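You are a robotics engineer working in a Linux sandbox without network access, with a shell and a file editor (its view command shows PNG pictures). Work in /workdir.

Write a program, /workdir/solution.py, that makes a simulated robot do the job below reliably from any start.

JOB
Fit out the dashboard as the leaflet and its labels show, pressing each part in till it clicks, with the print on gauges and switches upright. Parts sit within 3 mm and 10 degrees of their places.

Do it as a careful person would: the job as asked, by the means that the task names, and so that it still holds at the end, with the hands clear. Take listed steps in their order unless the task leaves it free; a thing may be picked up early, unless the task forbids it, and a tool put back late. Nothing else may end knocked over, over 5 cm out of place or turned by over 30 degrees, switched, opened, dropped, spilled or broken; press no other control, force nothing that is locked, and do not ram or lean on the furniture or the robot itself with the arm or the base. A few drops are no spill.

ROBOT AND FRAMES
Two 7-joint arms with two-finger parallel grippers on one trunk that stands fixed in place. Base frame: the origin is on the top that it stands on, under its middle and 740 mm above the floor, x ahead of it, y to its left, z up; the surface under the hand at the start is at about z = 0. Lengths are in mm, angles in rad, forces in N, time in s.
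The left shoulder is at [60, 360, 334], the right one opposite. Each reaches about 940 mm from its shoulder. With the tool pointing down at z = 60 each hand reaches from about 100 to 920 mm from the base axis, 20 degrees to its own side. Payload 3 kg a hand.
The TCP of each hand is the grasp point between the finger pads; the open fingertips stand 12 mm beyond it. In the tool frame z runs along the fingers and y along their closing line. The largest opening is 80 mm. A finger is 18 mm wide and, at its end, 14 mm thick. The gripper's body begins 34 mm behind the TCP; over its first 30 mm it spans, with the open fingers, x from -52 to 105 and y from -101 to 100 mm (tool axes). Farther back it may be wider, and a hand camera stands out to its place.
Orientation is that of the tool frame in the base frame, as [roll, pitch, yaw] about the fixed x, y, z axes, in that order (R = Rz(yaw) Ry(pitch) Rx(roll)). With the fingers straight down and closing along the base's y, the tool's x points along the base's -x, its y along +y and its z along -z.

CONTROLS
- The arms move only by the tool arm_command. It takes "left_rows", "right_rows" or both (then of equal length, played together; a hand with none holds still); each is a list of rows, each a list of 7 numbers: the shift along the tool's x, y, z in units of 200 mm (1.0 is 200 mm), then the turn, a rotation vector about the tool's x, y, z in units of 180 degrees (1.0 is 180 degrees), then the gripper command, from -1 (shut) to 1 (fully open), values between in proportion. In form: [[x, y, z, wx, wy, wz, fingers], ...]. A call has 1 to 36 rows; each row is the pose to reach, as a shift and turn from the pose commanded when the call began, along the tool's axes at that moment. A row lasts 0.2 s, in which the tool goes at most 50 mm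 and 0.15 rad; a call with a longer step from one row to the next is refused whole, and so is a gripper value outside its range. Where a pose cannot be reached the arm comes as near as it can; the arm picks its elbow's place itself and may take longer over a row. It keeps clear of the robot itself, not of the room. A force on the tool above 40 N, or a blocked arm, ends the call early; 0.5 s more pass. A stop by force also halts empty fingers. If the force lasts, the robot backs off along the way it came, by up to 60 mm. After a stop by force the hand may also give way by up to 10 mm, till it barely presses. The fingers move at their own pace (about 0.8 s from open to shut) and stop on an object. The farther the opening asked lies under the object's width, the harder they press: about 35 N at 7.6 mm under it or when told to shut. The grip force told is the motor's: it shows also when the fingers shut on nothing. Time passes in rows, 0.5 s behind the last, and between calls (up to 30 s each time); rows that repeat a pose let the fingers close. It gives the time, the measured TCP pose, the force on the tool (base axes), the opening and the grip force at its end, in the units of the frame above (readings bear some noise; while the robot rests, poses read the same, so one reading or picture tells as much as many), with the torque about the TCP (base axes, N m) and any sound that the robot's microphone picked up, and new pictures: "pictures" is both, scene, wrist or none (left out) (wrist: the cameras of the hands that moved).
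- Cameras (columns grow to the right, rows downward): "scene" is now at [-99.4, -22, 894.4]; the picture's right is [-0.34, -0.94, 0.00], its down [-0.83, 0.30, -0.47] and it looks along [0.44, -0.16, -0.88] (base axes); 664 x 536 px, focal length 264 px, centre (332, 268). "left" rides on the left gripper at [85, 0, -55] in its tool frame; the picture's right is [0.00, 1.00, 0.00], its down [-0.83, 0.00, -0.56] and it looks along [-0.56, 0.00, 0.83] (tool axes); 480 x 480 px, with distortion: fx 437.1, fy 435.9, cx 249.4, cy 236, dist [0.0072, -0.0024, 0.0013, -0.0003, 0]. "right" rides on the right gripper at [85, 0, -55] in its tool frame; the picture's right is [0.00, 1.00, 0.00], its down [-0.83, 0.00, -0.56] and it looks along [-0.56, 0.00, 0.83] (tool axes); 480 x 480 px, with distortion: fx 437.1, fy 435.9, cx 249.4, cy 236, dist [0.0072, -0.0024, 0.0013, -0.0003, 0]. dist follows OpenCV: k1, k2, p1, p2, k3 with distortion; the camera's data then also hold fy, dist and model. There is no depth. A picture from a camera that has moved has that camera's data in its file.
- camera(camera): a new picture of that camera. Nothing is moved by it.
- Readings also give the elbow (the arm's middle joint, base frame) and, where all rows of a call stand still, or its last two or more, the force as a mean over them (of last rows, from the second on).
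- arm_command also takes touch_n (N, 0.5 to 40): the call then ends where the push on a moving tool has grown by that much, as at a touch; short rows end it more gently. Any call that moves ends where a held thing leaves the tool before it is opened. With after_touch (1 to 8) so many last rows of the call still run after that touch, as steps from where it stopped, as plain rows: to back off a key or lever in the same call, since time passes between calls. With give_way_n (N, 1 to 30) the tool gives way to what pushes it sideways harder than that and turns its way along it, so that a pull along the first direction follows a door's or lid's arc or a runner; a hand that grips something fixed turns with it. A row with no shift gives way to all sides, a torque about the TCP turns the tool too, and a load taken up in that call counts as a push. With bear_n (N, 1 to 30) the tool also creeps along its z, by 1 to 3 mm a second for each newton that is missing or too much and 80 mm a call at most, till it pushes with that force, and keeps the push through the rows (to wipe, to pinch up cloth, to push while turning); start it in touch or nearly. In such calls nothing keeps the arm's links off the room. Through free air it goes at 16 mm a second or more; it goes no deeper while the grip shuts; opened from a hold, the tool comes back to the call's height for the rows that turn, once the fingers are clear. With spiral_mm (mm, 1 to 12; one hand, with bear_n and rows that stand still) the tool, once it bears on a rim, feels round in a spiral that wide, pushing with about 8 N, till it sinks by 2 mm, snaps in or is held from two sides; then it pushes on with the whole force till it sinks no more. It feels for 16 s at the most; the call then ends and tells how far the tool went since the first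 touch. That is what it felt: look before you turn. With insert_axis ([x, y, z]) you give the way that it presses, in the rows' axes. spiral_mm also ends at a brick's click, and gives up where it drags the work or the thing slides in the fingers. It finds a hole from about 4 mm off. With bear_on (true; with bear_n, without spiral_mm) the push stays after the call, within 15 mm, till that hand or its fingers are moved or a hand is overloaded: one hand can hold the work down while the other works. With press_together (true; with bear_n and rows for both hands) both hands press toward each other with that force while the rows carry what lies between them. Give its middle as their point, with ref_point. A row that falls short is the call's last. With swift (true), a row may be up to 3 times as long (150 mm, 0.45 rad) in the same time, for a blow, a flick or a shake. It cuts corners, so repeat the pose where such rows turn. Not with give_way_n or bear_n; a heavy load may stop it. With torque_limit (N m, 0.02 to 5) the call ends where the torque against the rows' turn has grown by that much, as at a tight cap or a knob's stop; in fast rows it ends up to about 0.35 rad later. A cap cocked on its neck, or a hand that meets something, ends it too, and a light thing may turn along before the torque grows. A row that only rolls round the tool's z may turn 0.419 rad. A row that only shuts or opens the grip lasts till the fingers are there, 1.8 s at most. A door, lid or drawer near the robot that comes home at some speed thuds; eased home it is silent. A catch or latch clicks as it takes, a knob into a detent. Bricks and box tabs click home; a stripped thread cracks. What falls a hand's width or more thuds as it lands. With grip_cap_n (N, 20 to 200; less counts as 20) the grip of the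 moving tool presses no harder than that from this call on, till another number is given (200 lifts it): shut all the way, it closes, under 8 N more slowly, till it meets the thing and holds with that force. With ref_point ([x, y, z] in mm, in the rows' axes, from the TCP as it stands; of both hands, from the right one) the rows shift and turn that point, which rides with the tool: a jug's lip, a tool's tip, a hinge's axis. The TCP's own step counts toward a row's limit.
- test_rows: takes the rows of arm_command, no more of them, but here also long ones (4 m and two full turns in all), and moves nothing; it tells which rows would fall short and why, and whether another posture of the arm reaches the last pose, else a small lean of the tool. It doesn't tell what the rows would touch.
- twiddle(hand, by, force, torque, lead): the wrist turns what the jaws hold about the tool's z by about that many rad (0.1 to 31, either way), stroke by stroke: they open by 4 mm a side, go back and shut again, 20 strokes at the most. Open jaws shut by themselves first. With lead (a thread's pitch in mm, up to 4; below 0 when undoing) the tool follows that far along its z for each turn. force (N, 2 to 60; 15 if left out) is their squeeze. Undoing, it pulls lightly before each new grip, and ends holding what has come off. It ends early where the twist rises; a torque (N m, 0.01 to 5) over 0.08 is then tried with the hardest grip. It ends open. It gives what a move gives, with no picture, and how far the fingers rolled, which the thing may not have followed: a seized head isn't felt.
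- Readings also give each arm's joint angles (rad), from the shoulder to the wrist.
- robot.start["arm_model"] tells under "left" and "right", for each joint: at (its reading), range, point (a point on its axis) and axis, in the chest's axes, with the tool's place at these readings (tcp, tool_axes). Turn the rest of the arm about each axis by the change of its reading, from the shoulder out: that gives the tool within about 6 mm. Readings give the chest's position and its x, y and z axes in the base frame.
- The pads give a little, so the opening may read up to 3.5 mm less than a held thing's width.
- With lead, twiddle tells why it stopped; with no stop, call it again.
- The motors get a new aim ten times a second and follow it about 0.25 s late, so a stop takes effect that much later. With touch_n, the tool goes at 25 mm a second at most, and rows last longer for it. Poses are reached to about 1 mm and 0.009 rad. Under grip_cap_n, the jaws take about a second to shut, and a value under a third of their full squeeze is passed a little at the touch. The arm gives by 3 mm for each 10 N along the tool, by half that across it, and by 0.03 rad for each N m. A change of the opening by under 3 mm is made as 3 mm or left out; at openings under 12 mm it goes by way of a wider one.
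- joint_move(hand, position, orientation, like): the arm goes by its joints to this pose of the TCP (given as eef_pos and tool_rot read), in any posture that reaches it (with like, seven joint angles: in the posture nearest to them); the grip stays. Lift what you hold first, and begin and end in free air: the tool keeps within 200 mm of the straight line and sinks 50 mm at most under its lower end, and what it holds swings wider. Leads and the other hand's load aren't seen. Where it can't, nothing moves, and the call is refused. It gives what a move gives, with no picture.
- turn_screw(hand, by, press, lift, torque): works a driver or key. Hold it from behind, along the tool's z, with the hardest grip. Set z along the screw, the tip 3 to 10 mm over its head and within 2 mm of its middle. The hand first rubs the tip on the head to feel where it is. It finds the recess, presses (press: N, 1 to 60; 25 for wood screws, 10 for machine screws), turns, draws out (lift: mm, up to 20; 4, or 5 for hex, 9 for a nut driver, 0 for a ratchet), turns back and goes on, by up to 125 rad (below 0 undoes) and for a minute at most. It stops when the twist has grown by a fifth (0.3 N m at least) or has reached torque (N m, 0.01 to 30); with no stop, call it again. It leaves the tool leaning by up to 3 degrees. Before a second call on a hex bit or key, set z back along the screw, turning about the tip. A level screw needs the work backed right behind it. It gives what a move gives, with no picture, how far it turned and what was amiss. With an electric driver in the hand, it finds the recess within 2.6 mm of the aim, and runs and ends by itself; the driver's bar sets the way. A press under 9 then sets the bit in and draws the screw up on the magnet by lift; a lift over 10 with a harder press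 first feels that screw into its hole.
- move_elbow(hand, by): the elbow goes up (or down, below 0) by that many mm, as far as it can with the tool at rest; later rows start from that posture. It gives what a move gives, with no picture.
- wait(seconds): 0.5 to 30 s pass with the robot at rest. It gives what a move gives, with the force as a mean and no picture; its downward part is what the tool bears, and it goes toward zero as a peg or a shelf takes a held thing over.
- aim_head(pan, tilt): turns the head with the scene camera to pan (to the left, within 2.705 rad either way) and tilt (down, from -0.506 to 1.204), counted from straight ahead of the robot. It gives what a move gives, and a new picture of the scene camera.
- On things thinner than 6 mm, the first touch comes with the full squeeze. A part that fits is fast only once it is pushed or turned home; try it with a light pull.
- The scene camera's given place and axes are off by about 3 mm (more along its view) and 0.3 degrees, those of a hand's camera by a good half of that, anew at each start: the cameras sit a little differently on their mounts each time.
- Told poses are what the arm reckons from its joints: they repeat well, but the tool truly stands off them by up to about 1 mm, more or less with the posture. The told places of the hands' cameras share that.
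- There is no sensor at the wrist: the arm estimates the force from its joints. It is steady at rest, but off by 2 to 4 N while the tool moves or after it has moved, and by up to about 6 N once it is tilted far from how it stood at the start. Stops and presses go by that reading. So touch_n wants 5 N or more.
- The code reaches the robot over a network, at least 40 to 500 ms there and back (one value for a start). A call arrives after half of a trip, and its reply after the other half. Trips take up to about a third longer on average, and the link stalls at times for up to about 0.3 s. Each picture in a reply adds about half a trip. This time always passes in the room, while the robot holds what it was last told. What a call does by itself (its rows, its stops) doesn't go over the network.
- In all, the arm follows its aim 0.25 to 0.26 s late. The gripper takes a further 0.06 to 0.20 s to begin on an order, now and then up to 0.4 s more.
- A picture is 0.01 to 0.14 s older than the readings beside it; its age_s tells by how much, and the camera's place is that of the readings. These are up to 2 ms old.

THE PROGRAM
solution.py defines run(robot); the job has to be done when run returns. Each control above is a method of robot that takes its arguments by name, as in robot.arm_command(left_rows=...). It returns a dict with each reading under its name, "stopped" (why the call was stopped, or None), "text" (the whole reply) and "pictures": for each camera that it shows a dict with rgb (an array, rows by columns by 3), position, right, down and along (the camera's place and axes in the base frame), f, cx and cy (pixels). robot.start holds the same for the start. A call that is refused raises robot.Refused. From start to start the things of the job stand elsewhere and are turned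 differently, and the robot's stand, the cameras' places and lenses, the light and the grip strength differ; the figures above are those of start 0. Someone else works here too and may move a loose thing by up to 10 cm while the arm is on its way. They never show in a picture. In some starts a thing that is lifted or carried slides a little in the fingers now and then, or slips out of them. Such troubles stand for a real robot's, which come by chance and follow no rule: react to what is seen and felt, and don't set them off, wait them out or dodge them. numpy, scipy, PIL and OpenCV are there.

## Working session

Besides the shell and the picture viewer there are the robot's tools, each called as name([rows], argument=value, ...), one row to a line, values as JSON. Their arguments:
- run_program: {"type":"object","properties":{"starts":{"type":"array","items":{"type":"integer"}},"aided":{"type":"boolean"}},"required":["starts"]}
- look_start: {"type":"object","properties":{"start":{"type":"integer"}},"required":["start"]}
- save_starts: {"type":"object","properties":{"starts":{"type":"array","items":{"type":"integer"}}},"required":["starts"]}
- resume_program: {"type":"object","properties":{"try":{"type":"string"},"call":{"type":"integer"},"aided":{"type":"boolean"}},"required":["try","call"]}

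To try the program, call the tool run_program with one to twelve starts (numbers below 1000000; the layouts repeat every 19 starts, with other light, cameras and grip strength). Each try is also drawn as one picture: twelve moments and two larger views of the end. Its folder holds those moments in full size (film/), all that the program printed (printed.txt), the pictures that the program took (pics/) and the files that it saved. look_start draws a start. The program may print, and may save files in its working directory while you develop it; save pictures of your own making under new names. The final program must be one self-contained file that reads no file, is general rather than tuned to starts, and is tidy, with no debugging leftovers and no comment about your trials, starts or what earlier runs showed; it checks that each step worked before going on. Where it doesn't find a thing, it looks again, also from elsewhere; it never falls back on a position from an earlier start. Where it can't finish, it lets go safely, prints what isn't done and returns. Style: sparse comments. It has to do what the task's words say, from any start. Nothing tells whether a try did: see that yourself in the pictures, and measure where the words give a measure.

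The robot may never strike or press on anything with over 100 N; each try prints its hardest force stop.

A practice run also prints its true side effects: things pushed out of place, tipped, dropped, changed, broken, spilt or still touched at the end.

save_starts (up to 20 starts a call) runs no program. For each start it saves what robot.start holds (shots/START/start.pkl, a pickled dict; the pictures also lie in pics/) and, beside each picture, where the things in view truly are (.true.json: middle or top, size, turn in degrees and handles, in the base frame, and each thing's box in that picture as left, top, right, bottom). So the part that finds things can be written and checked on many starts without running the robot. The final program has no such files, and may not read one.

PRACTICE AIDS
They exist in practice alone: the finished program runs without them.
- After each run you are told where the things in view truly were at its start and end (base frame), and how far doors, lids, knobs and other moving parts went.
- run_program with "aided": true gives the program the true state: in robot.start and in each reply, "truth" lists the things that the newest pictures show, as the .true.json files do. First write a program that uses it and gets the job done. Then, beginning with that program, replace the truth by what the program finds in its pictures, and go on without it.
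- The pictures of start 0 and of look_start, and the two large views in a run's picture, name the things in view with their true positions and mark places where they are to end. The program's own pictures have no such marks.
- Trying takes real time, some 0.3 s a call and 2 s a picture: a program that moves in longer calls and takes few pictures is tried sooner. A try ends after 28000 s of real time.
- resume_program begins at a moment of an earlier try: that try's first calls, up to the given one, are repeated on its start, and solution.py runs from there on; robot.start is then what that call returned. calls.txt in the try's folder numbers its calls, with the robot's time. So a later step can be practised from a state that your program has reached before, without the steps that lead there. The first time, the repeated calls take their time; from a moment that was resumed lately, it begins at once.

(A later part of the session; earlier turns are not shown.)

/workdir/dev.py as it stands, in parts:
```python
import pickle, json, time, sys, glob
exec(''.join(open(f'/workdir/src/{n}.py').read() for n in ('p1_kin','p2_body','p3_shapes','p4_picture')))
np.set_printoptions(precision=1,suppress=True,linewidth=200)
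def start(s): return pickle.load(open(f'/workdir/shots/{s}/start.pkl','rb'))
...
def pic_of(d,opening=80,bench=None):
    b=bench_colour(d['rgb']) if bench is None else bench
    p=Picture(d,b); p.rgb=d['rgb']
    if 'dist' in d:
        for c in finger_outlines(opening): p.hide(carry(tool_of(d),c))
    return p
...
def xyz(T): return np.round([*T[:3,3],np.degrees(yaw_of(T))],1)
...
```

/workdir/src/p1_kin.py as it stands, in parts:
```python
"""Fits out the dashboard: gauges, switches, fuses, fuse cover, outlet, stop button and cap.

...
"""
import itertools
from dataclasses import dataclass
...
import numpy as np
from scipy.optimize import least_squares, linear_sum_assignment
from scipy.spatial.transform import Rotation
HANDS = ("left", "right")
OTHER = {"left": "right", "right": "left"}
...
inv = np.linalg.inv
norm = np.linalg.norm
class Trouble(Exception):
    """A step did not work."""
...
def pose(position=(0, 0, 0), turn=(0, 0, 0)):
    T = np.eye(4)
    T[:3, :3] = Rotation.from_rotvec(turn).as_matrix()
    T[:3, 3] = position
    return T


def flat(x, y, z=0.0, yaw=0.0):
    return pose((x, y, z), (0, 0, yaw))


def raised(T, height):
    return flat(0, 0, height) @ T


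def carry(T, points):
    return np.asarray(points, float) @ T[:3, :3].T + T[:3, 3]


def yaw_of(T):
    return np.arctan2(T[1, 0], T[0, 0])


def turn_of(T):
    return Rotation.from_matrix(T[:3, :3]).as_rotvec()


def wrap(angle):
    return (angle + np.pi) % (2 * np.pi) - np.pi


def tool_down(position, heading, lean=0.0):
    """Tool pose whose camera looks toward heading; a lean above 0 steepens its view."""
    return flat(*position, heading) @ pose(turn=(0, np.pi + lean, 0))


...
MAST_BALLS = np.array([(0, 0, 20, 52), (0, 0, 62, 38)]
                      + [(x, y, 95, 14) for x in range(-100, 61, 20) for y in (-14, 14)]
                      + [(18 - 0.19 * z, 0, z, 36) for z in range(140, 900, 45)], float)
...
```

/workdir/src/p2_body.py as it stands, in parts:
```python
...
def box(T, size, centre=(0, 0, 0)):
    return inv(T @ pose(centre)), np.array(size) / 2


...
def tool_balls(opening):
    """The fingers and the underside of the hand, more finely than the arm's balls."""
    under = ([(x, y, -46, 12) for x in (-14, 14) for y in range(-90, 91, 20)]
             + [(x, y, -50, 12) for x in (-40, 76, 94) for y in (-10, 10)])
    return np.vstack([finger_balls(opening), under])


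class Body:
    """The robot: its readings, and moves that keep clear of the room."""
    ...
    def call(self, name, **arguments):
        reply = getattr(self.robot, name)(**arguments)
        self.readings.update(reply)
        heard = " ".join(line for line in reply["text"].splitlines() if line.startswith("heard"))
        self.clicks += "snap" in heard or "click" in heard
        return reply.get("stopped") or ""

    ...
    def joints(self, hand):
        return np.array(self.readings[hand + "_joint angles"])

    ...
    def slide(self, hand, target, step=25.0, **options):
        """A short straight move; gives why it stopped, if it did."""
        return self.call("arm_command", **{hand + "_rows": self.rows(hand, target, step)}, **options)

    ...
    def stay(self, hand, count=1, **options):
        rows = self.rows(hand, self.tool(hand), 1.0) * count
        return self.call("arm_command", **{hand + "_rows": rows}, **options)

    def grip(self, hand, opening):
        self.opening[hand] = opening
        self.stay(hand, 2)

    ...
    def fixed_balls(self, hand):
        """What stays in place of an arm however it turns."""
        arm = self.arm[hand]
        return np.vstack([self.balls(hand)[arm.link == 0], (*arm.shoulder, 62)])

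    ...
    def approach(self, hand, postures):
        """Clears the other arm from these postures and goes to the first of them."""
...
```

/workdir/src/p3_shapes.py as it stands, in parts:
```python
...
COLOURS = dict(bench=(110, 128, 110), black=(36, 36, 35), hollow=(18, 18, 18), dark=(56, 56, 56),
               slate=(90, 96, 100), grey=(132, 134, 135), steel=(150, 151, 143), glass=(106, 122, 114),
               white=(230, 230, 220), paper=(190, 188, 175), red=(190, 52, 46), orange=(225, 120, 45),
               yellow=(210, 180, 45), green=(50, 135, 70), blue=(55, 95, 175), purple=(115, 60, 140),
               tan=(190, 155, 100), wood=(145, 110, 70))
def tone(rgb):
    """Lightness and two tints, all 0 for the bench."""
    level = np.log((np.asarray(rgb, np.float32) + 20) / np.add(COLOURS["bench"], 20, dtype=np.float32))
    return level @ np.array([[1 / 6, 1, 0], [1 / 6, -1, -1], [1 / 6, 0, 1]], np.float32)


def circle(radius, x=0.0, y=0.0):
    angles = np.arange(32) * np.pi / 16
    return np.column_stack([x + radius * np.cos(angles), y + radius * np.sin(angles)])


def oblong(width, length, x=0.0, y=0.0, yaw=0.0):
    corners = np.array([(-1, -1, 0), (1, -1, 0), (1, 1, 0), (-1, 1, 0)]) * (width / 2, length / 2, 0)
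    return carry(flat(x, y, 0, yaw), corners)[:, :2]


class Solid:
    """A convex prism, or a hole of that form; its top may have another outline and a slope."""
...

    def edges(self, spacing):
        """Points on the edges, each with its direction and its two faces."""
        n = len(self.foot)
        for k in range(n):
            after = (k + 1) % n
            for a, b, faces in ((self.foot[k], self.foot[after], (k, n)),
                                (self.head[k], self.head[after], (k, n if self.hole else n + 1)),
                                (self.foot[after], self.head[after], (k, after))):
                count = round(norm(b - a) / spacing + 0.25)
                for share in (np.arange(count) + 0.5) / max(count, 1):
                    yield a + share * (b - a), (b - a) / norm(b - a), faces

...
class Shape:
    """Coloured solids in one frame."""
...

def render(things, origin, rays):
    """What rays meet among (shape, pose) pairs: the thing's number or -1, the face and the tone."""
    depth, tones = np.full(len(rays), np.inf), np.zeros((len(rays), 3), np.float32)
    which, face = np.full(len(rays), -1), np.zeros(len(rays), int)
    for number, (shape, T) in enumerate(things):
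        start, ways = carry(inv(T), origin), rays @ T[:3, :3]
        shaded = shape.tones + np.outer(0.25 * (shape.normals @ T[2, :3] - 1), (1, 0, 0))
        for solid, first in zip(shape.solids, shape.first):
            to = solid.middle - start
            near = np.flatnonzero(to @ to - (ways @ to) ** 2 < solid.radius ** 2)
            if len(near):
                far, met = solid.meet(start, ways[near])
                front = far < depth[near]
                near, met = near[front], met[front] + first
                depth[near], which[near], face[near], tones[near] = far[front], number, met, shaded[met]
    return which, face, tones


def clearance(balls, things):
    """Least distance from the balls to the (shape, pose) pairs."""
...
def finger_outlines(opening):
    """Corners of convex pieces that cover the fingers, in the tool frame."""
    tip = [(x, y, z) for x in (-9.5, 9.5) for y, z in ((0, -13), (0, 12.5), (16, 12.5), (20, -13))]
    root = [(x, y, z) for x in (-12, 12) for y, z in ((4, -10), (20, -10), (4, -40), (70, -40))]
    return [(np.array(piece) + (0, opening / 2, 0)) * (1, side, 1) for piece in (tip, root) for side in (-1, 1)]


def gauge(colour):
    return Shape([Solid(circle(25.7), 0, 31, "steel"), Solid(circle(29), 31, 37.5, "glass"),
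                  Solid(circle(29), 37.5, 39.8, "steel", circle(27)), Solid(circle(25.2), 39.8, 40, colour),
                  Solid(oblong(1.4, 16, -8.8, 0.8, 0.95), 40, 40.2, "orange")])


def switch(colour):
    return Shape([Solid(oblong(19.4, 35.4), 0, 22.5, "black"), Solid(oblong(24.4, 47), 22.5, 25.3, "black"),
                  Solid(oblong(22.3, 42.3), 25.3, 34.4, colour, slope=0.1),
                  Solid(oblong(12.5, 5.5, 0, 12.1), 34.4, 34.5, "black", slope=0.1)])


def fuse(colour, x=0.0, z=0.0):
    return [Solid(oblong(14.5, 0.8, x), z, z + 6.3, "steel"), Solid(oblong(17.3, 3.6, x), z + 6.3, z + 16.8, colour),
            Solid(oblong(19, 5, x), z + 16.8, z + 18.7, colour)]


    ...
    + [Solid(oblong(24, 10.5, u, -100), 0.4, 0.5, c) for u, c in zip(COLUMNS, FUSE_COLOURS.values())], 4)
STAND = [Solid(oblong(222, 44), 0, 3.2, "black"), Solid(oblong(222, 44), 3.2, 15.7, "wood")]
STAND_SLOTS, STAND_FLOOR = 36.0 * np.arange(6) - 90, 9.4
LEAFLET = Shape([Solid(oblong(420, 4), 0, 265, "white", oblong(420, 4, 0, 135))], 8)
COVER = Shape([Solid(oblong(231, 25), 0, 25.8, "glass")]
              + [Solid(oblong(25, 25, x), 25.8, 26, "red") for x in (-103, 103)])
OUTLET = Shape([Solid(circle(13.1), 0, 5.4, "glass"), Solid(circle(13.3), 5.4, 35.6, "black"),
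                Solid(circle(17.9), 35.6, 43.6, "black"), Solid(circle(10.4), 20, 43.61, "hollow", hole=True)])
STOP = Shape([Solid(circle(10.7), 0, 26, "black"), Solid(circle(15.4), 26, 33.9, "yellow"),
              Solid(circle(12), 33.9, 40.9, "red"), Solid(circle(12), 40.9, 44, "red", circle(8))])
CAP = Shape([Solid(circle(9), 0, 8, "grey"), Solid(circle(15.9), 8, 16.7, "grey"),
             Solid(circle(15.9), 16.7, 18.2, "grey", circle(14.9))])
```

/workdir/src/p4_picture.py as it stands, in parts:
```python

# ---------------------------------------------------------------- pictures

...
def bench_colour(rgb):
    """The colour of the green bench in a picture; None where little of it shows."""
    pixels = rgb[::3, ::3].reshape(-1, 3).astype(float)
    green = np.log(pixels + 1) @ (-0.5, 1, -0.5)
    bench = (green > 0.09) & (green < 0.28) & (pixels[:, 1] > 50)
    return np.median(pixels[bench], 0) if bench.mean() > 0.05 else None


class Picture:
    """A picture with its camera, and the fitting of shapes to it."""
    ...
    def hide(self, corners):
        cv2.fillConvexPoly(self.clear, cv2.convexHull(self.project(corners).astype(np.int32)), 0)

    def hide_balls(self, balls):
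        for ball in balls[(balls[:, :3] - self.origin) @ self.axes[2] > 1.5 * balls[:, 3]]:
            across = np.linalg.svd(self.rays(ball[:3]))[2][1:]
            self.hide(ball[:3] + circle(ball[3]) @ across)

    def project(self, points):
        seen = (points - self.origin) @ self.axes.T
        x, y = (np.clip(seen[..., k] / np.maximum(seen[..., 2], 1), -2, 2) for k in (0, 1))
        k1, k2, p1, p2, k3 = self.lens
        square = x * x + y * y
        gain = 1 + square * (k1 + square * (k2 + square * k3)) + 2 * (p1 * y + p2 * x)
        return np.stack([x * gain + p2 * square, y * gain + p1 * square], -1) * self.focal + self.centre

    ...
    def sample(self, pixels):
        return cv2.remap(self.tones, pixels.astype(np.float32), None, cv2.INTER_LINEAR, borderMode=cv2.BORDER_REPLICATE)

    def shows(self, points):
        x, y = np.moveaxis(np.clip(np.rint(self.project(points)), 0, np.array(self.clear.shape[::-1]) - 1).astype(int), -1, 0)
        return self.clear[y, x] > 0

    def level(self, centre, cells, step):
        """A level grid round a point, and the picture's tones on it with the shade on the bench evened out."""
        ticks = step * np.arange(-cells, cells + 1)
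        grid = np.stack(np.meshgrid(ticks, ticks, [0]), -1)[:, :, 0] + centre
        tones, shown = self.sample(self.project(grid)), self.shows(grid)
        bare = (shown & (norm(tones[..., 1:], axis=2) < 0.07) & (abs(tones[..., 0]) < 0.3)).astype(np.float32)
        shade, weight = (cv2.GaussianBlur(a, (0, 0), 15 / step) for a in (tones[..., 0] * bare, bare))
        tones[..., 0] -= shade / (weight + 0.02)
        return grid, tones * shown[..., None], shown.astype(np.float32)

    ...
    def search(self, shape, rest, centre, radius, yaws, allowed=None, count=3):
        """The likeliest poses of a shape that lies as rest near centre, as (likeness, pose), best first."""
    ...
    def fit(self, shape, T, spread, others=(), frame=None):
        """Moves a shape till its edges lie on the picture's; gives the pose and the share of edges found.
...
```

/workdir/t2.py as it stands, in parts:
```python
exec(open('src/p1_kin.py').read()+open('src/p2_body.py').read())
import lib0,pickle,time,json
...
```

```bash
cd /workdir && python - <<'EOF'
s=open('src/p3_shapes.py').read()
s=s.replace('''    def edges(self, spacing):''','''    def placed(self, T):
        new = copy.copy(self)
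        new.foot, new.head, new.corners, new.middle = (carry(T, p) for p in (self.foot, self.head, self.corners, self.middle))
        new.normal = self.normal @ T[:3, :3].T
        new.offset = self.offset + new.normal @ T[:3, 3]
        return new

    def edges(self, spacing):''')
s=s.replace('''def render(things''','''def joined(things, spacing=2.5):
    return Shape([solid.placed(T) for shape, T in things for solid in shape.solids], spacing)


def render(things''')
a=s.index('def fuse('); b=s.index('STAND = ')
s=s[:a]+'''def fuse(colour):
    return Shape([Solid(oblong(14.5, 0.8), 0, 6.3, "steel"), Solid(oblong(17.3, 3.6), 6.3, 16.8, colour),
                  Solid(oblong(19, 5), 16.8, 18.7, colour)], 1.2)


def label(colour, width, length):
    return Shape([Solid(oblong(width, length), 0.4, 0.5, colour)])


SWITCH_COLOURS = dict(NAV="green", ANCHOR="white", BILGE="blue", HORN="red", DECK="yellow", PUMP="orange")
FUSE_COLOURS = {"5 A": "tan", "3 A": "purple", "10 A": "red", "15 A": "blue", "20 A": "yellow", "30 A": "green"}
COLUMNS = -120 + 39.0 * np.arange(6)
PANEL_TOP = 46.0
PANEL = Shape(
    [Solid(oblong(300, 216), -5, 0, "slate"), Solid(oblong(300, 216), -PANEL_TOP, -5, "wood"),
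     Solid(oblong(224, 18, -22.5, -78), 0, 9, "dark")]
    + [Solid(circle(r, u, v), -5, 0.01, "slate", hole=True)
       for u, v, r in ((-100, 66, 26.1), (-27, 66, 26.1), (46, 66, 26.1), (115, 68, 14.15), (121, -8, 11.25))]
    + [Solid(oblong(21.6, 37.3, u, -8), -5, 0.01, "slate", hole=True) for u in COLUMNS]
    + [Solid(oblong(15.9, 3.4, u, -78), 2, 9.01, "black", hole=True) for u in COLUMNS], 4)
'''+s[b:]
s=s.replace('STAND = [Solid(oblong(222, 44), 0, 3.2, "black"), Solid(oblong(222, 44), 3.2, 15.7, "wood")]','STAND = Shape([Solid(oblong(222, 44), 0, 3.2, "black"), Solid(oblong(222, 44), 3.2, 15.7, "wood")])')
s=s.replace('STAND_SLOTS, STAND_FLOOR = 36.0 * np.arange(6) - 90, 9.4','STAND_SLOTS = [flat(x, 0, 9.4) for x in range(-90, 91, 36)]')
open('src/p3_shapes.py','w').write(s)
s=open('src/p1_kin.py').read().replace('import itertools','import copy\nimport itertools').replace('least_squares, linear','linear')
open('src/p1_kin.py','w').write(s)
s=open('src/p4_picture.py').read()
s=s.replace('''    def level(self''','''    def colours(self, patches, names):
        """Shares out the named colours among patches of points, each to the one it suits best."""
        seen = np.array([np.median(self.sample(self.project(patch)[None])[0], 0) for patch in patches])
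        cost = norm((seen[:, None] - tone([COLOURS[name] for name in names])) * (0.7, 1, 1), axis=2)
        return {names[k]: patch for patch, k in zip(*linear_sum_assignment(cost ** 2))}

    def level(self''')
open('src/p4_picture.py','w').write(s)
EOF
cat > src/p5_world.py <<'EOF'


# ---------------------------------------------------------------- the things on the bench

def turns(count, whole=2 * np.pi):
    return np.arange(count) * whole / count


@dataclass(eq=False)
class Kind:
    grips: list  # (heading of the hand, width between the pads)
    height: float  # of the TCP over the foot
    depth: float  # of the seated foot under the rim
    yaws: np.ndarray  # those to tell apart in a picture
    alike: np.ndarray  # turns that fit the seat as well
    ahead: float = 0.0  # of the TCP from the middle


GAUGE = Kind([(a, 58) for a in turns(12)], 38, 30, turns(24), turns(1))
SWITCH = Kind(list(zip(turns(4), (43, 24, 43, 24))), 37, 22, turns(24), turns(1))
FUSE = Kind([(a, 5) for a in turns(2)], 21, 6.3, turns(12, np.pi), turns(2))
LID = Kind([(a, 25) for a in turns(2)], 24, 9, turns(45, np.pi), turns(2), 42)


def round_kind(width, height, depth):
    return Kind([(a, width) for a in turns(12)], height, depth, turns(1), turns(12))


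@dataclass(eq=False)
class Part:
    name: str
    kind: Kind
    shape: Shape
    rim: np.ndarray = None  # middle of its hole's rim, in the panel's frame
    pose: np.ndarray = None  # where it lies loose, if that is known
    slot: np.ndarray = None  # its place in the fuse stand
    seat: np.ndarray = None  # its pose in the panel's frame, once it is in


def parts_in_order():
    gauges = [Part(name + " gauge", GAUGE, gauge(colour), flat(u, 66))
              for name, colour, u in (("FUEL", "white", -100), ("VOLTS", "dark", -27), ("TRIM", "blue", 46))]
    switches = [Part(name + " switch", SWITCH, switch(colour)) for name, colour in SWITCH_COLOURS.items()]
    fuses = [Part(name + " fuse", FUSE, fuse(colour)) for name, colour in FUSE_COLOURS.items()]
    return gauges + switches + fuses + [
        Part("fuse cover", LID, COVER, flat(-22.5, -78, 9)),
        Part("power outlet", round_kind(36, 43, 35), OUTLET, flat(115, 68)),
        Part("stop button", round_kind(30, 36, 26), STOP, flat(121, -8)),
        Part("outlet cap", round_kind(31, 17, 7), CAP, flat(115, 68, 9))]


def patch(T, width, length):
    return carry(T, [(x * width, y * length, 0) for x in np.linspace(-0.5, 0.5, 9) for y in np.linspace(-0.5, 0.5, 5)])


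class World:
    """What is known of the bench, and the looking that keeps it up to date."""

    def __init__(self, body):
        self.body = body
        self.parts = parts_in_order()
        self.stand = Part("fuse stand", Kind([], 0, 0, turns(30, np.pi), turns(2)), STAND)
        self.board, self.labels = PANEL, []
        self.panel = self.leaflet = None
        self.bench = {}

    def of_kind(self, kind):
        return [part for part in self.parts if part.kind is kind]

    def loose(self):
        return [part for part in self.parts + [self.stand] if part.seat is None and part.slot is None]

    def things(self, without=None):
        found = [(self.board, self.panel), (LEAFLET, self.leaflet)]
        return found + [(p.shape, p.pose) for p in self.parts + [self.stand] if p.pose is not None and p is not without]

    def picture(self, camera, data=None):
        data = data or self.body.robot.camera(camera=camera)["pictures"][camera]
        seen = self.bench.setdefault(camera, [])
        seen += bench_colour(data["rgb"])
        picture = Picture(data, np.median(seen, 0) if seen else COLOURS["bench"])
        picture.rgb = data["rgb"]  #dev
        for hand in HANDS:
            if hand != camera:
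                picture.hide_balls(self.body.balls(hand))
            for corners in finger_outlines(self.body.width(hand)) if hand == camera else ():
                picture.hide(carry(self.body.tool(hand), corners))
        picture.hide_balls(MAST_BALLS[:-8])
        return picture

    def scene_pictures(self):
        """Pictures of the head camera: as it stands, then turned to either side."""
        yield self.picture("scene")
        for pan in (0.0, -0.6, 0.6):
            self.body.call("aim_head", pan=pan, tilt=1.05)
            yield self.picture("scene", self.body.readings["pictures"]["scene"])

    def find_panel(self):
        for picture in self.scene_pictures():
            for _, T in picture.search(PANEL, flat(0, 0, PANEL_TOP), np.array([450.0, 0]), 520, turns(48), count=1):
                T, found = picture.fit(PANEL, T, np.array([8, 8, 1, 0, 0, 0.06]))
                guesses = itertools.product((-90, 0, 90), (160, 210, 260), [-PANEL_TOP], (-0.28, -0.1, 0.1, 0.28))
                fits = [picture.fit(LEAFLET, T @ flat(*guess), np.array([30, 20, 1, 0, 0, 0.07]), [(PANEL, T)])
                        for guess in guesses]
                leaflet, outline = max(fits, key=lambda fit: fit[1])
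                if found > 0.6 and outline > 0.3:
                    self.panel, self.leaflet = T, leaflet
                    self.fence()
                    return picture
        raise Trouble("the dashboard and its leaflet are not in view")

    def fence(self):
        """Tells the arms what to keep clear of: the wall and its tin, the leaflet, and all that lies low."""
        floor = raised(self.panel, -PANEL_TOP)
        self.body.walls = [box(floor, (4000, 200, 4000), (0, 570, 0))]
        self.body.tall = [box(self.leaflet @ pose(turn=(-0.471, 0, 0)), (424, 14, 301), (0, 4, 148)),
                          box(self.leaflet, (424, 100, 160), (0, 143, 80)), box(floor, (110, 110, 125), (-670, 350, 62))]
        self.body.low = [box(floor, (4000, 4000, 90)), box(self.panel, (300, 216, 56))]

    def read_panel(self, picture):
        """Measures the panel closely and reads which colour belongs in which column."""
        T, found = picture.fit(PANEL, self.panel, np.array([6, 6, 1.5, 0, 0, 0.015]))
        rows = ((SWITCH, SWITCH_COLOURS, -50, (22, 3), -8, 0), (FUSE, FUSE_COLOURS, -100, (24, 10.5), -78, 9))
        if found < 0.45 or not picture.shows(carry(T, [(u, row[2], 0) for u in COLUMNS for row in rows])).all():
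            return False
        for kind, colours, v, (width, length), hole, rim in rows:
            patches = [patch(T @ flat(u, v), width - 2, length - 2) for u in COLUMNS]
            columns = picture.colours(patches, list(colours.values()))
            for part, colour in zip(self.of_kind(kind), colours.values()):
                part.rim = flat(COLUMNS[columns[colour]], hole, rim)
                self.labels.append((label(colour, width, length), flat(COLUMNS[columns[colour]], v)))
        shift = flat(*(T - self.panel)[:2, 3])
        for part in self.loose():
            part.pose = None if part.pose is None else shift @ part.pose
        self.panel, self.leaflet = T, shift @ self.leaflet
        self.rebuild()
        self.fence()
        return True

    def rebuild(self):
        seated = [(part.shape, part.seat) for part in self.parts if part.seat is not None and part.kind is not LID]
        self.board = joined([(PANEL, np.eye(4))] + self.labels + seated, 3)

    def on_bench(self, places):
        v = (places - self.panel[:2, 3]) @ self.panel[:2, 1]
        return (v > -385) & (v < 450)

    def survey(self, picture, wanted, centres, radius):
        """Looks for the wanted parts; each thing seen goes to the part that it is most like."""
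        picture = copy.deepcopy(picture)
        picture.hide(carry(self.panel, PANEL.corners))
        picture.hide(carry(self.leaflet, LEAFLET.corners))
        found = [(likeness + part.shape.radius / 1500, part, T) for part in wanted for centre in centres
                 for likeness, T in picture.search(part.shape, np.eye(4), centre, radius,
                                                   part.kind.yaws[::2] + yaw_of(self.panel), self.on_bench)]
        for likeness, part, T in sorted(found, key=lambda one: -one[0]):
            spine = np.outer(np.linspace(-0.5, 0.5, 9), (max(part.shape.size[0] - part.shape.size[1], 0), 0, 0))
            balls = np.column_stack([carry(T, spine + part.shape.middle), np.full(9, 8)])
            if part.pose is None and likeness > 0.7 and clearance(balls, self.things()) > 0:
                part.pose = self.facing(part, T)

    def survey_scene(self, picture):
        wanted = [part for part in self.loose() if part.pose is None and part.kind is not FUSE]
        self.survey(picture, wanted, carry(self.panel, [(-340, 0, 0), (340, 0, 0)]), 320)

    def facing(self, part, T):
        """Of the poses that look alike, the one that is turned least from the panel."""
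        return min((T @ flat(0, 0, 0, a) for a in part.kind.alike), key=lambda A: abs(wrap(yaw_of(A) - yaw_of(self.panel))))

    def measure(self, picture, part, radius):
        """Finds a loose part closely within radius of where it was; tells whether it is there."""
        shape, yaws = part.shape, part.kind.yaws + yaw_of(self.panel)
        held = [(p.shape, p.slot) for p in self.parts if p.slot is not None] if part is self.stand else []
        others = [] if held else self.things(part)
        for likeness, T in picture.search(shape, np.eye(4), part.pose[:3, 3], radius, yaws, count=1 + (radius > 50)):
            spread = np.array([2.5, 2.5, 1.5, 0, 0, 0.7 * np.ptp(yaws) / len(yaws)])
            T, found = picture.fit(shape, self.facing(part, T), spread, others)
            if held:
                T, _ = picture.fit(joined([(shape, np.eye(4))] + held), T, spread / 2)
            log(f"  see {part.name} like {likeness:.2f} found {found:.2f} at {show(T)} moved {norm((T - part.pose)[:2, 3]):.1f}")  #dev
            if likeness > 0.7 and found > 0.4:
                part.pose = T
                for inside in self.parts if held else ():
                    inside.pose = inside.pose if inside.slot is None else T @ inside.slot
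                return True
        return False

    def read_stand(self, picture):
        """Reads which fuse is in which slot of the stand."""
        patches = [patch(self.stand.pose @ raised(slot, 18.7), 17, 3) for slot in STAND_SLOTS]
        if not picture.shows(np.array(patches)).all():
            return False
        slots = picture.colours(patches, list(FUSE_COLOURS.values()))
        log(f"  stand {slots}")  #dev
        for part, colour in zip(self.of_kind(FUSE), FUSE_COLOURS.values()):
            part.slot = STAND_SLOTS[slots[colour]]
            part.pose = self.stand.pose @ part.slot
        return True
EOF
python - <<'EOF'
s=open('/workdir/src/p4_picture.py').read()
s=s.replace('"""The colour of the green bench in a picture; None where little of it shows."""','"""The colour of the green bench in a picture, as a list that is empty where little of it shows."""').replace("return np.median(pixels[bench], 0) if bench.mean() > 0.05 else None","return [np.median(pixels[bench], 0)] if bench.mean() > 0.15 else []").replace("bench.mean() > 0.15","bench.mean() > 0.08")
open('/workdir/src/p4_picture.py','w').write(s)
EOF
cat > src/p6_job.py <<'EOF'


# ---------------------------------------------------------------- the job

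HOVER = 78.0  # height of a carried part's foot over the bench
LEANS = np.radians([0, 12, -12, 24, -24, 36, -33, 48, 56])
CAMERA = pose((85, 0, -55), (0, -0.59, 0))


@dataclass
class Way:
    """How a hand gets at a thing: its grasp in the thing's frame, and the postures above and at it."""
    cost: float
    hand: str
    grasp: np.ndarray
    width: float
    opening: float
    postures: np.ndarray


class Job:
    def __init__(self, robot):
        self.body = Body(robot)
        self.world = World(self.body)
        self.reached = {}

    # ---- planning

    def reach(self, hand, *poses):
        key = hand, np.round(np.array(poses) * (30, 30, 30, 1)).astype(int).tobytes()
        if key not in self.reached:
            self.reached[key] = self.body.reach(hand, poses)
        return self.reached[key]

    def hand_room(self, T, opening, things):
        """Room round the hand on its way down to a pose."""
        balls = tool_balls(opening)
        balls = np.vstack([np.column_stack([carry(raised(T, up), balls[:, :3]), balls[:, 3]]) for up in (0, 12, 24, 40)])
        return min(clearance(balls, things), (balls[:, 2] - balls[:, 3]).min() + 3)

    def on_bench(self, part, T, hand, grasp, width):
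        """The way to take a part up or put it down at a pose on the bench, if there is one."""
        things = self.world.things(part)
        if part.slot is not None:
            things = [thing for thing in things if thing[0] is not STAND] + [(STAND, raised(self.world.stand.pose, -3))]
        room, opening = max((min(self.hand_room(T @ grasp, width + extra, things), extra / 2), width + extra)
                            for extra in (16, 11, 7))
        found = room > 1 and self.reach(hand, raised(T @ grasp, HOVER), T @ grasp)
        return found and Way(found[0] + 6 / room, hand, grasp, width, opening, found[1])

    def depth_held(self, part, rim, grasp, width):
        """How deep a part can go in before the opening fingers would touch its neighbours."""
        for depth in np.append(np.arange(part.kind.depth, 2, -1.5), 0):
            if self.hand_room(raised(rim, -depth) @ grasp, width + 6, self.world.things(part)) > 1:
                return depth
        return 0

    def at_seat(self, part, rim, hand, grasp, width):
        depth = self.depth_held(part, rim, grasp, width)
        found = depth >= min(8, part.kind.depth / 2) and self.reach(hand, self.over(rim) @ grasp, raised(rim, -depth) @ grasp)
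        return found and Way(found[0] + 1 - depth / part.kind.depth, hand, grasp, width, width + 6, found[1])

    @staticmethod
    def over(rim):
        return raised(rim, HOVER + 14 - rim[2, 3])

    def takes(self, part, T, lean):
        """The ways to take a part up with this lean of the hand, the cheapest first."""
        kind, found = part.kind, []
        for hand, (heading, width) in itertools.product(HANDS, kind.grips):
            grasp = flat(0, 0, 0, heading) @ tool_down((-kind.ahead, 0, kind.height), 0, lean)
            way = self.on_bench(part, T, hand, grasp, width)
            if way:
                way.cost += 4 * abs(lean) + 0.25 * norm(way.postures[0] - self.body.joints(hand))
                found.append(way)
        return sorted(found, key=lambda way: way.cost)

    def direct(self, part, T, leans):
        """The best (cost, way to take, way to seat, rim) for a part that lies at T; None if there is none."""
        best = None
        for lean in leans:
            if best and best[0] < 4 * abs(lean) + 3:
                break
            for take, turn in itertools.product(self.takes(part, T, lean), part.kind.alike):
                if best and take.cost + 0.5 > best[0]:
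                    break
                rim = self.world.panel @ part.rim @ flat(0, 0, 0, turn)
                put = self.at_seat(part, rim, take.hand, take.grasp, take.width)
                if put:
                    cost = take.cost + put.cost + 0.25 * norm(put.postures[0] - take.postures[0])
                    cost += 3 * (len(part.kind.alike) == 2 and turn > 0)
                    if not best or cost < best[0]:
                        best = cost, take, put, rim
        return best

    def relay(self, part):
        """Like direct, but to a free spot on the bench from which the part can go straight to its seat."""
        floor = raised(self.world.panel, -PANEL_TOP)
        spots = [floor @ flat(u, v) for u in range(-500, 501, 40) for v in range(-260, 181, 40)]
        spots = [T for T in spots if clearance(np.array([[*T[:2, 3], 20, 0]]), self.world.things(part)) > part.shape.radius + 12]
        spots.sort(key=lambda T: norm((T - part.pose)[:2, 3]) + norm((T - self.world.panel)[:2, 3]) * 1.5)
        onward = {}
        for lean in LEANS:
            for take, (k, spot) in itertools.product(self.takes(part, part.pose, lean)[:4], enumerate(spots[:30])):
                for yaw in (0, 0.6, -0.6):
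                    T = spot @ flat(0, 0, 0, yaw)
                    put = self.on_bench(part, T, take.hand, take.grasp, take.width)
                    if put and (k, yaw) not in onward:
                        onward[k, yaw] = self.direct(part, T, LEANS[:1])
                    if put and onward[k, yaw]:
                        return take.cost + put.cost + onward[k, yaw][0] + 2, take, put, T
        return None

    # ---- looking

    def view(self, target, distance):
        """A hand's picture of a point from steeply above."""
        found = []
        for hand, heading, lean in itertools.product(HANDS, turns(12), (0.5, 0.2)):
            T = tool_down((0, 0, 0), heading, lean)
            T[:3, 3] = target - carry(T @ CAMERA, (0, -0.0, distance))
            way = self.reach(hand, T)
            if way and self.body.room(hand, way[1], self.body.fixed_balls(OTHER[hand]), True)[0] > 0:
                found.append((way[0] + 0.25 * norm(way[1][0] - self.body.joints(hand)) - 2 * lean, hand, way[1]))
        for _, hand, postures in sorted(found, key=lambda one: one[0])[:4]:
            try:
                self.body.approach(hand, postures)
            except Trouble as trouble:
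                log(f"  view: {trouble}")  #dev
                continue
            yield self.world.picture(hand)

    def prepare(self):
        world = self.world
        world.survey_scene(world.find_panel())
        log("found " + ", ".join(p.name for p in world.loose() if p.pose is None and p.kind is not FUSE) + " missing")  #dev
        if not any(world.read_panel(picture) for picture in self.view(carry(world.panel, (-15, -30, 0)), 340)):
            raise Trouble("the panel's labels cannot be read")
        log(f"panel {show(world.panel)}")  #dev
        self.reached.clear()

    def locate(self, part):
        world = self.world
        if part.kind is FUSE and all(p.slot is None and p.seat is None for p in world.of_kind(FUSE)):
            self.locate(world.stand)
            for picture in self.view(world.stand.pose[:3, 3], 300):
                if world.measure(picture, world.stand, 110) and world.read_stand(picture):
                    return
        if part.pose is not None:
            return
        for picture in world.scene_pictures():
            world.survey_scene(picture)
            if part.pose is not None:
                return
        raise Trouble(f"the {part.name} is not in view")

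    # ---- handling

    def take(self, part, way):
        """Looks at a part from above and takes it; gives its pose in the hand, or None if it lies elsewhere."""
        body, world, hand = self.body, self.world, way.hand
        body.grip(hand, way.opening)
        body.approach(hand, way.postures)
        picture, expected = world.picture(hand), part.pose
        sought = world.stand if part.slot is not None else part
        if not (world.measure(picture, sought, 22) or world.measure(picture, sought, 120)):
            sought.pose = None
            raise Trouble(f"the {sought.name} is not where it was")
        for other in world.loose():
            if other is not sought and other.pose is not None and picture.shows(carry(other.pose, other.shape.corners)).all():
                world.measure(picture, other, 22)
        target = part.pose @ way.grasp
        change = inv(expected @ way.grasp) @ target
        if norm(change[:3, 3]) > 15 or norm(turn_of(change)) > 0.15 or not self.on_bench(part, part.pose, hand, way.grasp, way.width):
            return None
        stopped = body.slide(hand, raised(target, part.shape.size[2] - part.kind.height + 22))
        stopped = stopped or body.slide(hand, target, 4, touch_n=8)
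        if not stopped:
            body.grip(hand, 0)
        hold = inv(body.tool(hand)) @ part.pose
        log(f"  grip {body.width(hand)} of {way.width} off {(inv(body.tool(hand)) @ target)[:3, 3].round(1)} {stopped}")  #dev
        if stopped or abs(body.width(hand) - way.width + 1) > 3.2:
            body.grip(hand, way.opening)
            body.slide(hand, raised(target, HOVER))
            raise Trouble(f"the fingers missed the {part.name}")
        hold[1, 3] = inv(way.grasp)[1, 3]
        part.pose = part.slot = None
        body.load[hand] = np.array([(*carry(hold, (x, 0, part.shape.middle[2])), min(part.shape.radius, 18))
                                    for x in np.linspace(-0.4, 0.4, 7) * part.shape.size[0]])
        width = body.width(hand)
        body.slide(hand, raised(body.tool(hand), 14), 5)
        body.slide(hand, raised(target, HOVER))
        if body.width(hand) < width - 2:
            raise Trouble(f"the {part.name} slipped out")
        return hold

    def let_go(self, hand, opening):
        self.body.grip(hand, opening)
        self.body.load[hand] = np.zeros((0, 4))

    def set_down(self, part, hold, way, T):
        body, hand = self.body, way.hand
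        body.approach(hand, way.postures)
        hold = self.in_hand(self.world.picture(hand), part, hand, hold)
        body.slide(hand, raised(T, 8) @ inv(hold))
        body.slide(hand, raised(T, -3) @ inv(hold), 1.2, touch_n=5)
        part.pose = body.tool(hand) @ hold
        self.let_go(hand, way.opening)
        body.slide(hand, raised(body.tool(hand), HOVER))

    def in_hand(self, picture, part, hand, hold):
        tool = self.body.tool(hand)
        spread = np.array([2.5, 0.7, 2.5, 0.01, 0.05, 0.02 * (len(part.kind.yaws) > 1)])
        if part.kind is FUSE:
            spread *= 0.4
        T, found = picture.fit(part.shape, tool @ hold, spread, self.world.things(), tool)
        rel = inv(tool) @ T @ inv(hold)  #dev
        log(f"  hand found {found:.2f} shift {rel[:3, 3].round(1)} turn {np.degrees(turn_of(rel)).round(1)} width {self.body.width(hand)}")  #dev
        keep("hand", part.name, picture, tool, hold, T, self.world.panel, self.body.width(hand))  #dev
        return inv(tool) @ T if found > 0.3 else hold

    def insert(self, part, hold, way, rim):
        body, world, hand, kind = self.body, self.world, way.hand, part.kind
        body.approach(hand, way.postures)
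        if body.width(hand) < way.width - 4:
            raise Trouble(f"the {part.name} slipped out")
        picture, tool = world.picture(hand), body.tool(hand)
        hold = self.in_hand(picture, part, hand, hold)
        panel, found = picture.fit(world.board, world.panel, np.array([1.5, 1.5, 1.5, 0.004, 0.004, 0.005]),
                                   [(part.shape, tool @ hold)], rim)
        rim = (panel if found > 0.3 else world.panel) @ inv(world.panel) @ rim
        log(f"  hole found {found:.2f} shift {(rim - world.panel @ part.rim)[:3, 3].round(1)}")  #dev
        grasp, clicks = inv(hold), body.clicks
        room = self.depth_held(part, rim, grasp, body.width(hand))

        def depth():
            return rim[2, 3] - (body.tool(hand) @ hold)[2, 3]

        body.slide(hand, raised(rim, 9) @ grasp, 12, touch_n=8)
        stopped = body.slide(hand, raised(rim, 3) @ grasp, 1.5, touch_n=6)
        log(f"  aim off {(inv(rim) @ body.tool(hand) @ hold)[:3, 3].round(1)} {stopped[:30]}")  #dev
        stopped = body.slide(hand, raised(rim, -room) @ grasp, 1.2, touch_n=6)
        log(f"  in {depth():.1f} of {room} off {(inv(rim) @ body.tool(hand) @ hold)[:2, 3].round(1)} clicks {body.clicks - clicks} {stopped[:30]}")  #dev
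        if depth() < 2.5:
            stopped = body.stay(hand, 3, bear_n=10, spiral_mm=4, insert_axis=(-body.tool(hand)[2, :3]).tolist())
            log(f"  spiral {depth():.1f} off {(inv(rim) @ body.tool(hand) @ hold)[:2, 3].round(1)} clicks {body.clicks - clicks} {stopped[:30]}")  #dev
        if depth() < 2.5:
            raise Trouble(f"the {part.name} does not go in")
        if body.clicks == clicks and room == kind.depth:
            body.slide(hand, raised(body.tool(hand), depth() - room - 5), 1, touch_n=14)
            log(f"  push {depth():.1f} clicks {body.clicks - clicks}")  #dev
        proud = kind.depth - depth()
        self.let_go(hand, body.width(hand) + 6)
        seat = raised(rim, -kind.depth)
        top = carry(seat, (0, 0, part.shape.size[2]))
        if body.clicks == clicks:
            self.press(hand, top, proud, clicks)
        body.slide(hand, raised(body.tool(hand), way.postures is None or self.over(rim)[2, 3] + kind.height - body.tool(hand)[2, 3]))
        if body.clicks == clicks:
            raise Trouble(f"the {part.name} did not click")
        part.seat = raised(part.rim, -kind.depth) @ flat(0, 0, 0, round((yaw_of(rim) - yaw_of(world.panel)) / np.pi) * np.pi)
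        world.rebuild()

    def press(self, hand, top, proud, clicks):
        """Presses a part home with the shut fingertips; top is where its top will be then."""
        body = self.body
        T = body.tool(hand)
        corner = T[:3, :3] @ (-7 * np.clip(8 * T[2, 0], -1, 1), 0, 12)
        body.slide(hand, raised(T, max(top[2] + proud + 8 - corner[2] - T[2, 3], 0)), 10)
        body.grip(hand, 0)
        T[:3, 3] = top - corner
        body.slide(hand, raised(T, proud + 3), 10)
        for force in (22, 34):
            stopped = body.slide(hand, raised(T, -force / 3), 1, touch_n=force)
            log(f"  press {force}: top {(body.tool(hand) - T)[2, 3]:.1f} clicks {body.clicks - clicks} {stopped[:40]}")  #dev
            if body.clicks > clicks:
                return

    def fit_part(self, part):
        for attempt in range(8):
            self.locate(part)
            plan = self.direct(part, part.pose, LEANS)
            seated = plan is not None and (plan[0] < 14 or part.kind is FUSE)
            if not seated:
                other = self.relay(part)
                seated = plan is not None and (other is None or plan[0] < other[0])
                plan = plan if seated else other
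            if plan is None:
                raise Trouble(f"the {part.name} is out of reach")
            cost, take, put, goal = plan
            log(f"{part.name}: t {self.body.readings['time_s']:.0f} {take.hand} cost {cost:.1f} head {np.degrees(yaw_of(take.grasp)) + 180:.0f} lean {np.degrees(np.arcsin(-take.grasp[2, 0])):.0f} {'' if seated else 'RELAY'}")  #dev
            hold = self.take(part, take)
            if hold is None:
                continue
            if seated:
                return self.insert(part, hold, put, goal)
            self.set_down(part, hold, put, goal)
        raise Trouble(f"the {part.name} could not be taken")


def run(robot):
    job = Job(robot)
    try:
        job.prepare()
        for part in job.world.parts:
            job.fit_part(part)
    except Trouble as trouble:
        print("Stopped:", trouble)
    finally:  #dev
        finish()  #dev
    print("Not done:", [part.name for part in job.world.parts if part.seat is None])
EOF
cat > src/dev_head.py <<'EOF'


import pickle, time
np.set_printoptions(precision=1, suppress=True, linewidth=200)
_LOG, _KEPT, _T0 = [], [], time.time()
def log(text):
    _LOG.append(text)
    with open("log.txt", "a") as f: f.write(text + "\n")
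def show(T): return np.round([*T[:3, 3], np.degrees(yaw_of(T))], 1)
def keep(*items):
    _KEPT.append(tuple({k: v for k, v in vars(i).items() if k != "tones"} if isinstance(i, Picture) else i for i in items))
def finish():
    pickle.dump(_KEPT, open("kept.pkl", "wb")); print("real %.0f s, cpu %.0f s" % (time.time() - _T0, time.process_time()))
EOF
cat > build.py <<'EOF'
import sys,glob
src=''.join(open(f).read() for f in sorted(glob.glob('/workdir/src/p*.py')))
if 'final' in sys.argv:
    src=''.join(l for l in src.splitlines(True) if not l.rstrip().endswith('#dev'))
else: src+=open('/workdir/src/dev_head.py').read()
open('/workdir/solution.py','w').write(src); compile(src,'s','exec')
EOF
python - <<'EOF'
s=open('/workdir/src/p2_body.py').read()
s=s.replace('''        self.readings.update(reply)
''','''        before = {h: self.joints(h) for h in HANDS}  #dev
        self.readings.update(reply)
        for h in HANDS:  #dev
            if name == "arm_command" and norm(self.joints(h) - before[h]) > 0.5: log(f"    drift {h} {(self.joints(h) - before[h]).round(2).tolist()}")  #dev
            if name == "joint_move" and h == arguments["hand"] and norm(self.joints(h) - arguments["like"]) > 0.1: log(f"    unlike {h} {(self.joints(h) - arguments['like']).round(2).tolist()}")  #dev
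        for line in reply["text"].splitlines():  #dev
            if line.startswith("heard") and line != "heard: snap" or "left the tool" in line or "passed its limit" in line or "block" in line: log("    ! " + name + " " + line[:150])  #dev
''')
open('/workdir/src/p2_body.py','w').write(s)
s=open('/workdir/dev.py').read()
s=s.replace("""exec(''.join(open(f'/workdir/src/{n}.py').read() for n in ('p1_kin','p2_body','p3_shapes','p4_picture')))""","""exec(compile(''.join(open(f).read() for f in sorted(glob.glob('/workdir/src/p*.py')))+open('/workdir/src/dev_head.py').read(),'/workdir/solution.py','exec'))
def log(t): print(t)""").replace("b=bench_colour(d['rgb']) if","b=bench_colour(d['rgb'])[0] if")
open('/workdir/dev.py','w').write(s)
EOF
python build.py
cat > t10.py <<'EOF'
from dev import *
class F(Fake):
    def camera(s,camera): return s.start
for s in map(int,sys.argv[1:]):
    j=Job(F(start(s))); w=j.world; t=time.time(); w.survey_scene(w.find_panel())
    for k,u in enumerate(COLUMNS): w.of_kind(SWITCH)[k].rim=flat(u,-8); w.of_kind(FUSE)[k].rim=flat(u,-78,9); f=w.of_kind(FUSE)[k]; f.slot=STAND_SLOTS[k]; f.pose=w.stand.pose@f.slot
    line=''
    for p in w.parts:
        t=time.time()
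        if p.pose is None: line+=' [?]'; continue
        if p.kind is SWITCH and abs(wrap(yaw_of(p.pose)-yaw_of(w.panel)))>1.57: p.pose=p.pose@flat(0,0,0,np.pi)
        if p.kind is GAUGE: p.pose=flat(*p.pose[:3,3],yaw_of(w.panel))
        plan=j.direct(p,p.pose,LEANS); tag=''
        if not plan or plan[0]>14:
            o=j.relay(p) if p.kind is not FUSE else None
            if o and (not plan or o[0]<plan[0]): plan=o; tag='R'
        if plan: line+=' %s%s%d/%d:%.0f'%(tag,plan[1].hand[0],(np.degrees(yaw_of(plan[1].grasp))+180.5)%360,np.round(np.degrees(np.arcsin(-plan[1].grasp[2,0]))),plan[0])
        else: line+=' [X %s %s]'%(p.name,xyz(p.pose))
        if time.time()-t>8: line+='(%.0fs)'%(time.time()-t)
        p.pose=p.slot=None; p.seat=raised(p.rim,-p.kind.depth); w.rebuild()
    print(s,line,flush=True)
EOF
time python t10.py 0
```

```text
0  r210/0:2 l30/0:2 r150/0:2 l90/0:2 l0/0:1 l0/0:2 l270/0:2 r180/0:3 r90/-36:7 r0/-36:5 r0/-24:4 r0/-12:4 r0/0:3 r0/0:2 r0/0:2 r180/0:2 r60/0:1 r120/0:4 r60/0:2
real	0m11.723s
user	0m12.744s
sys	0m0.152s
```

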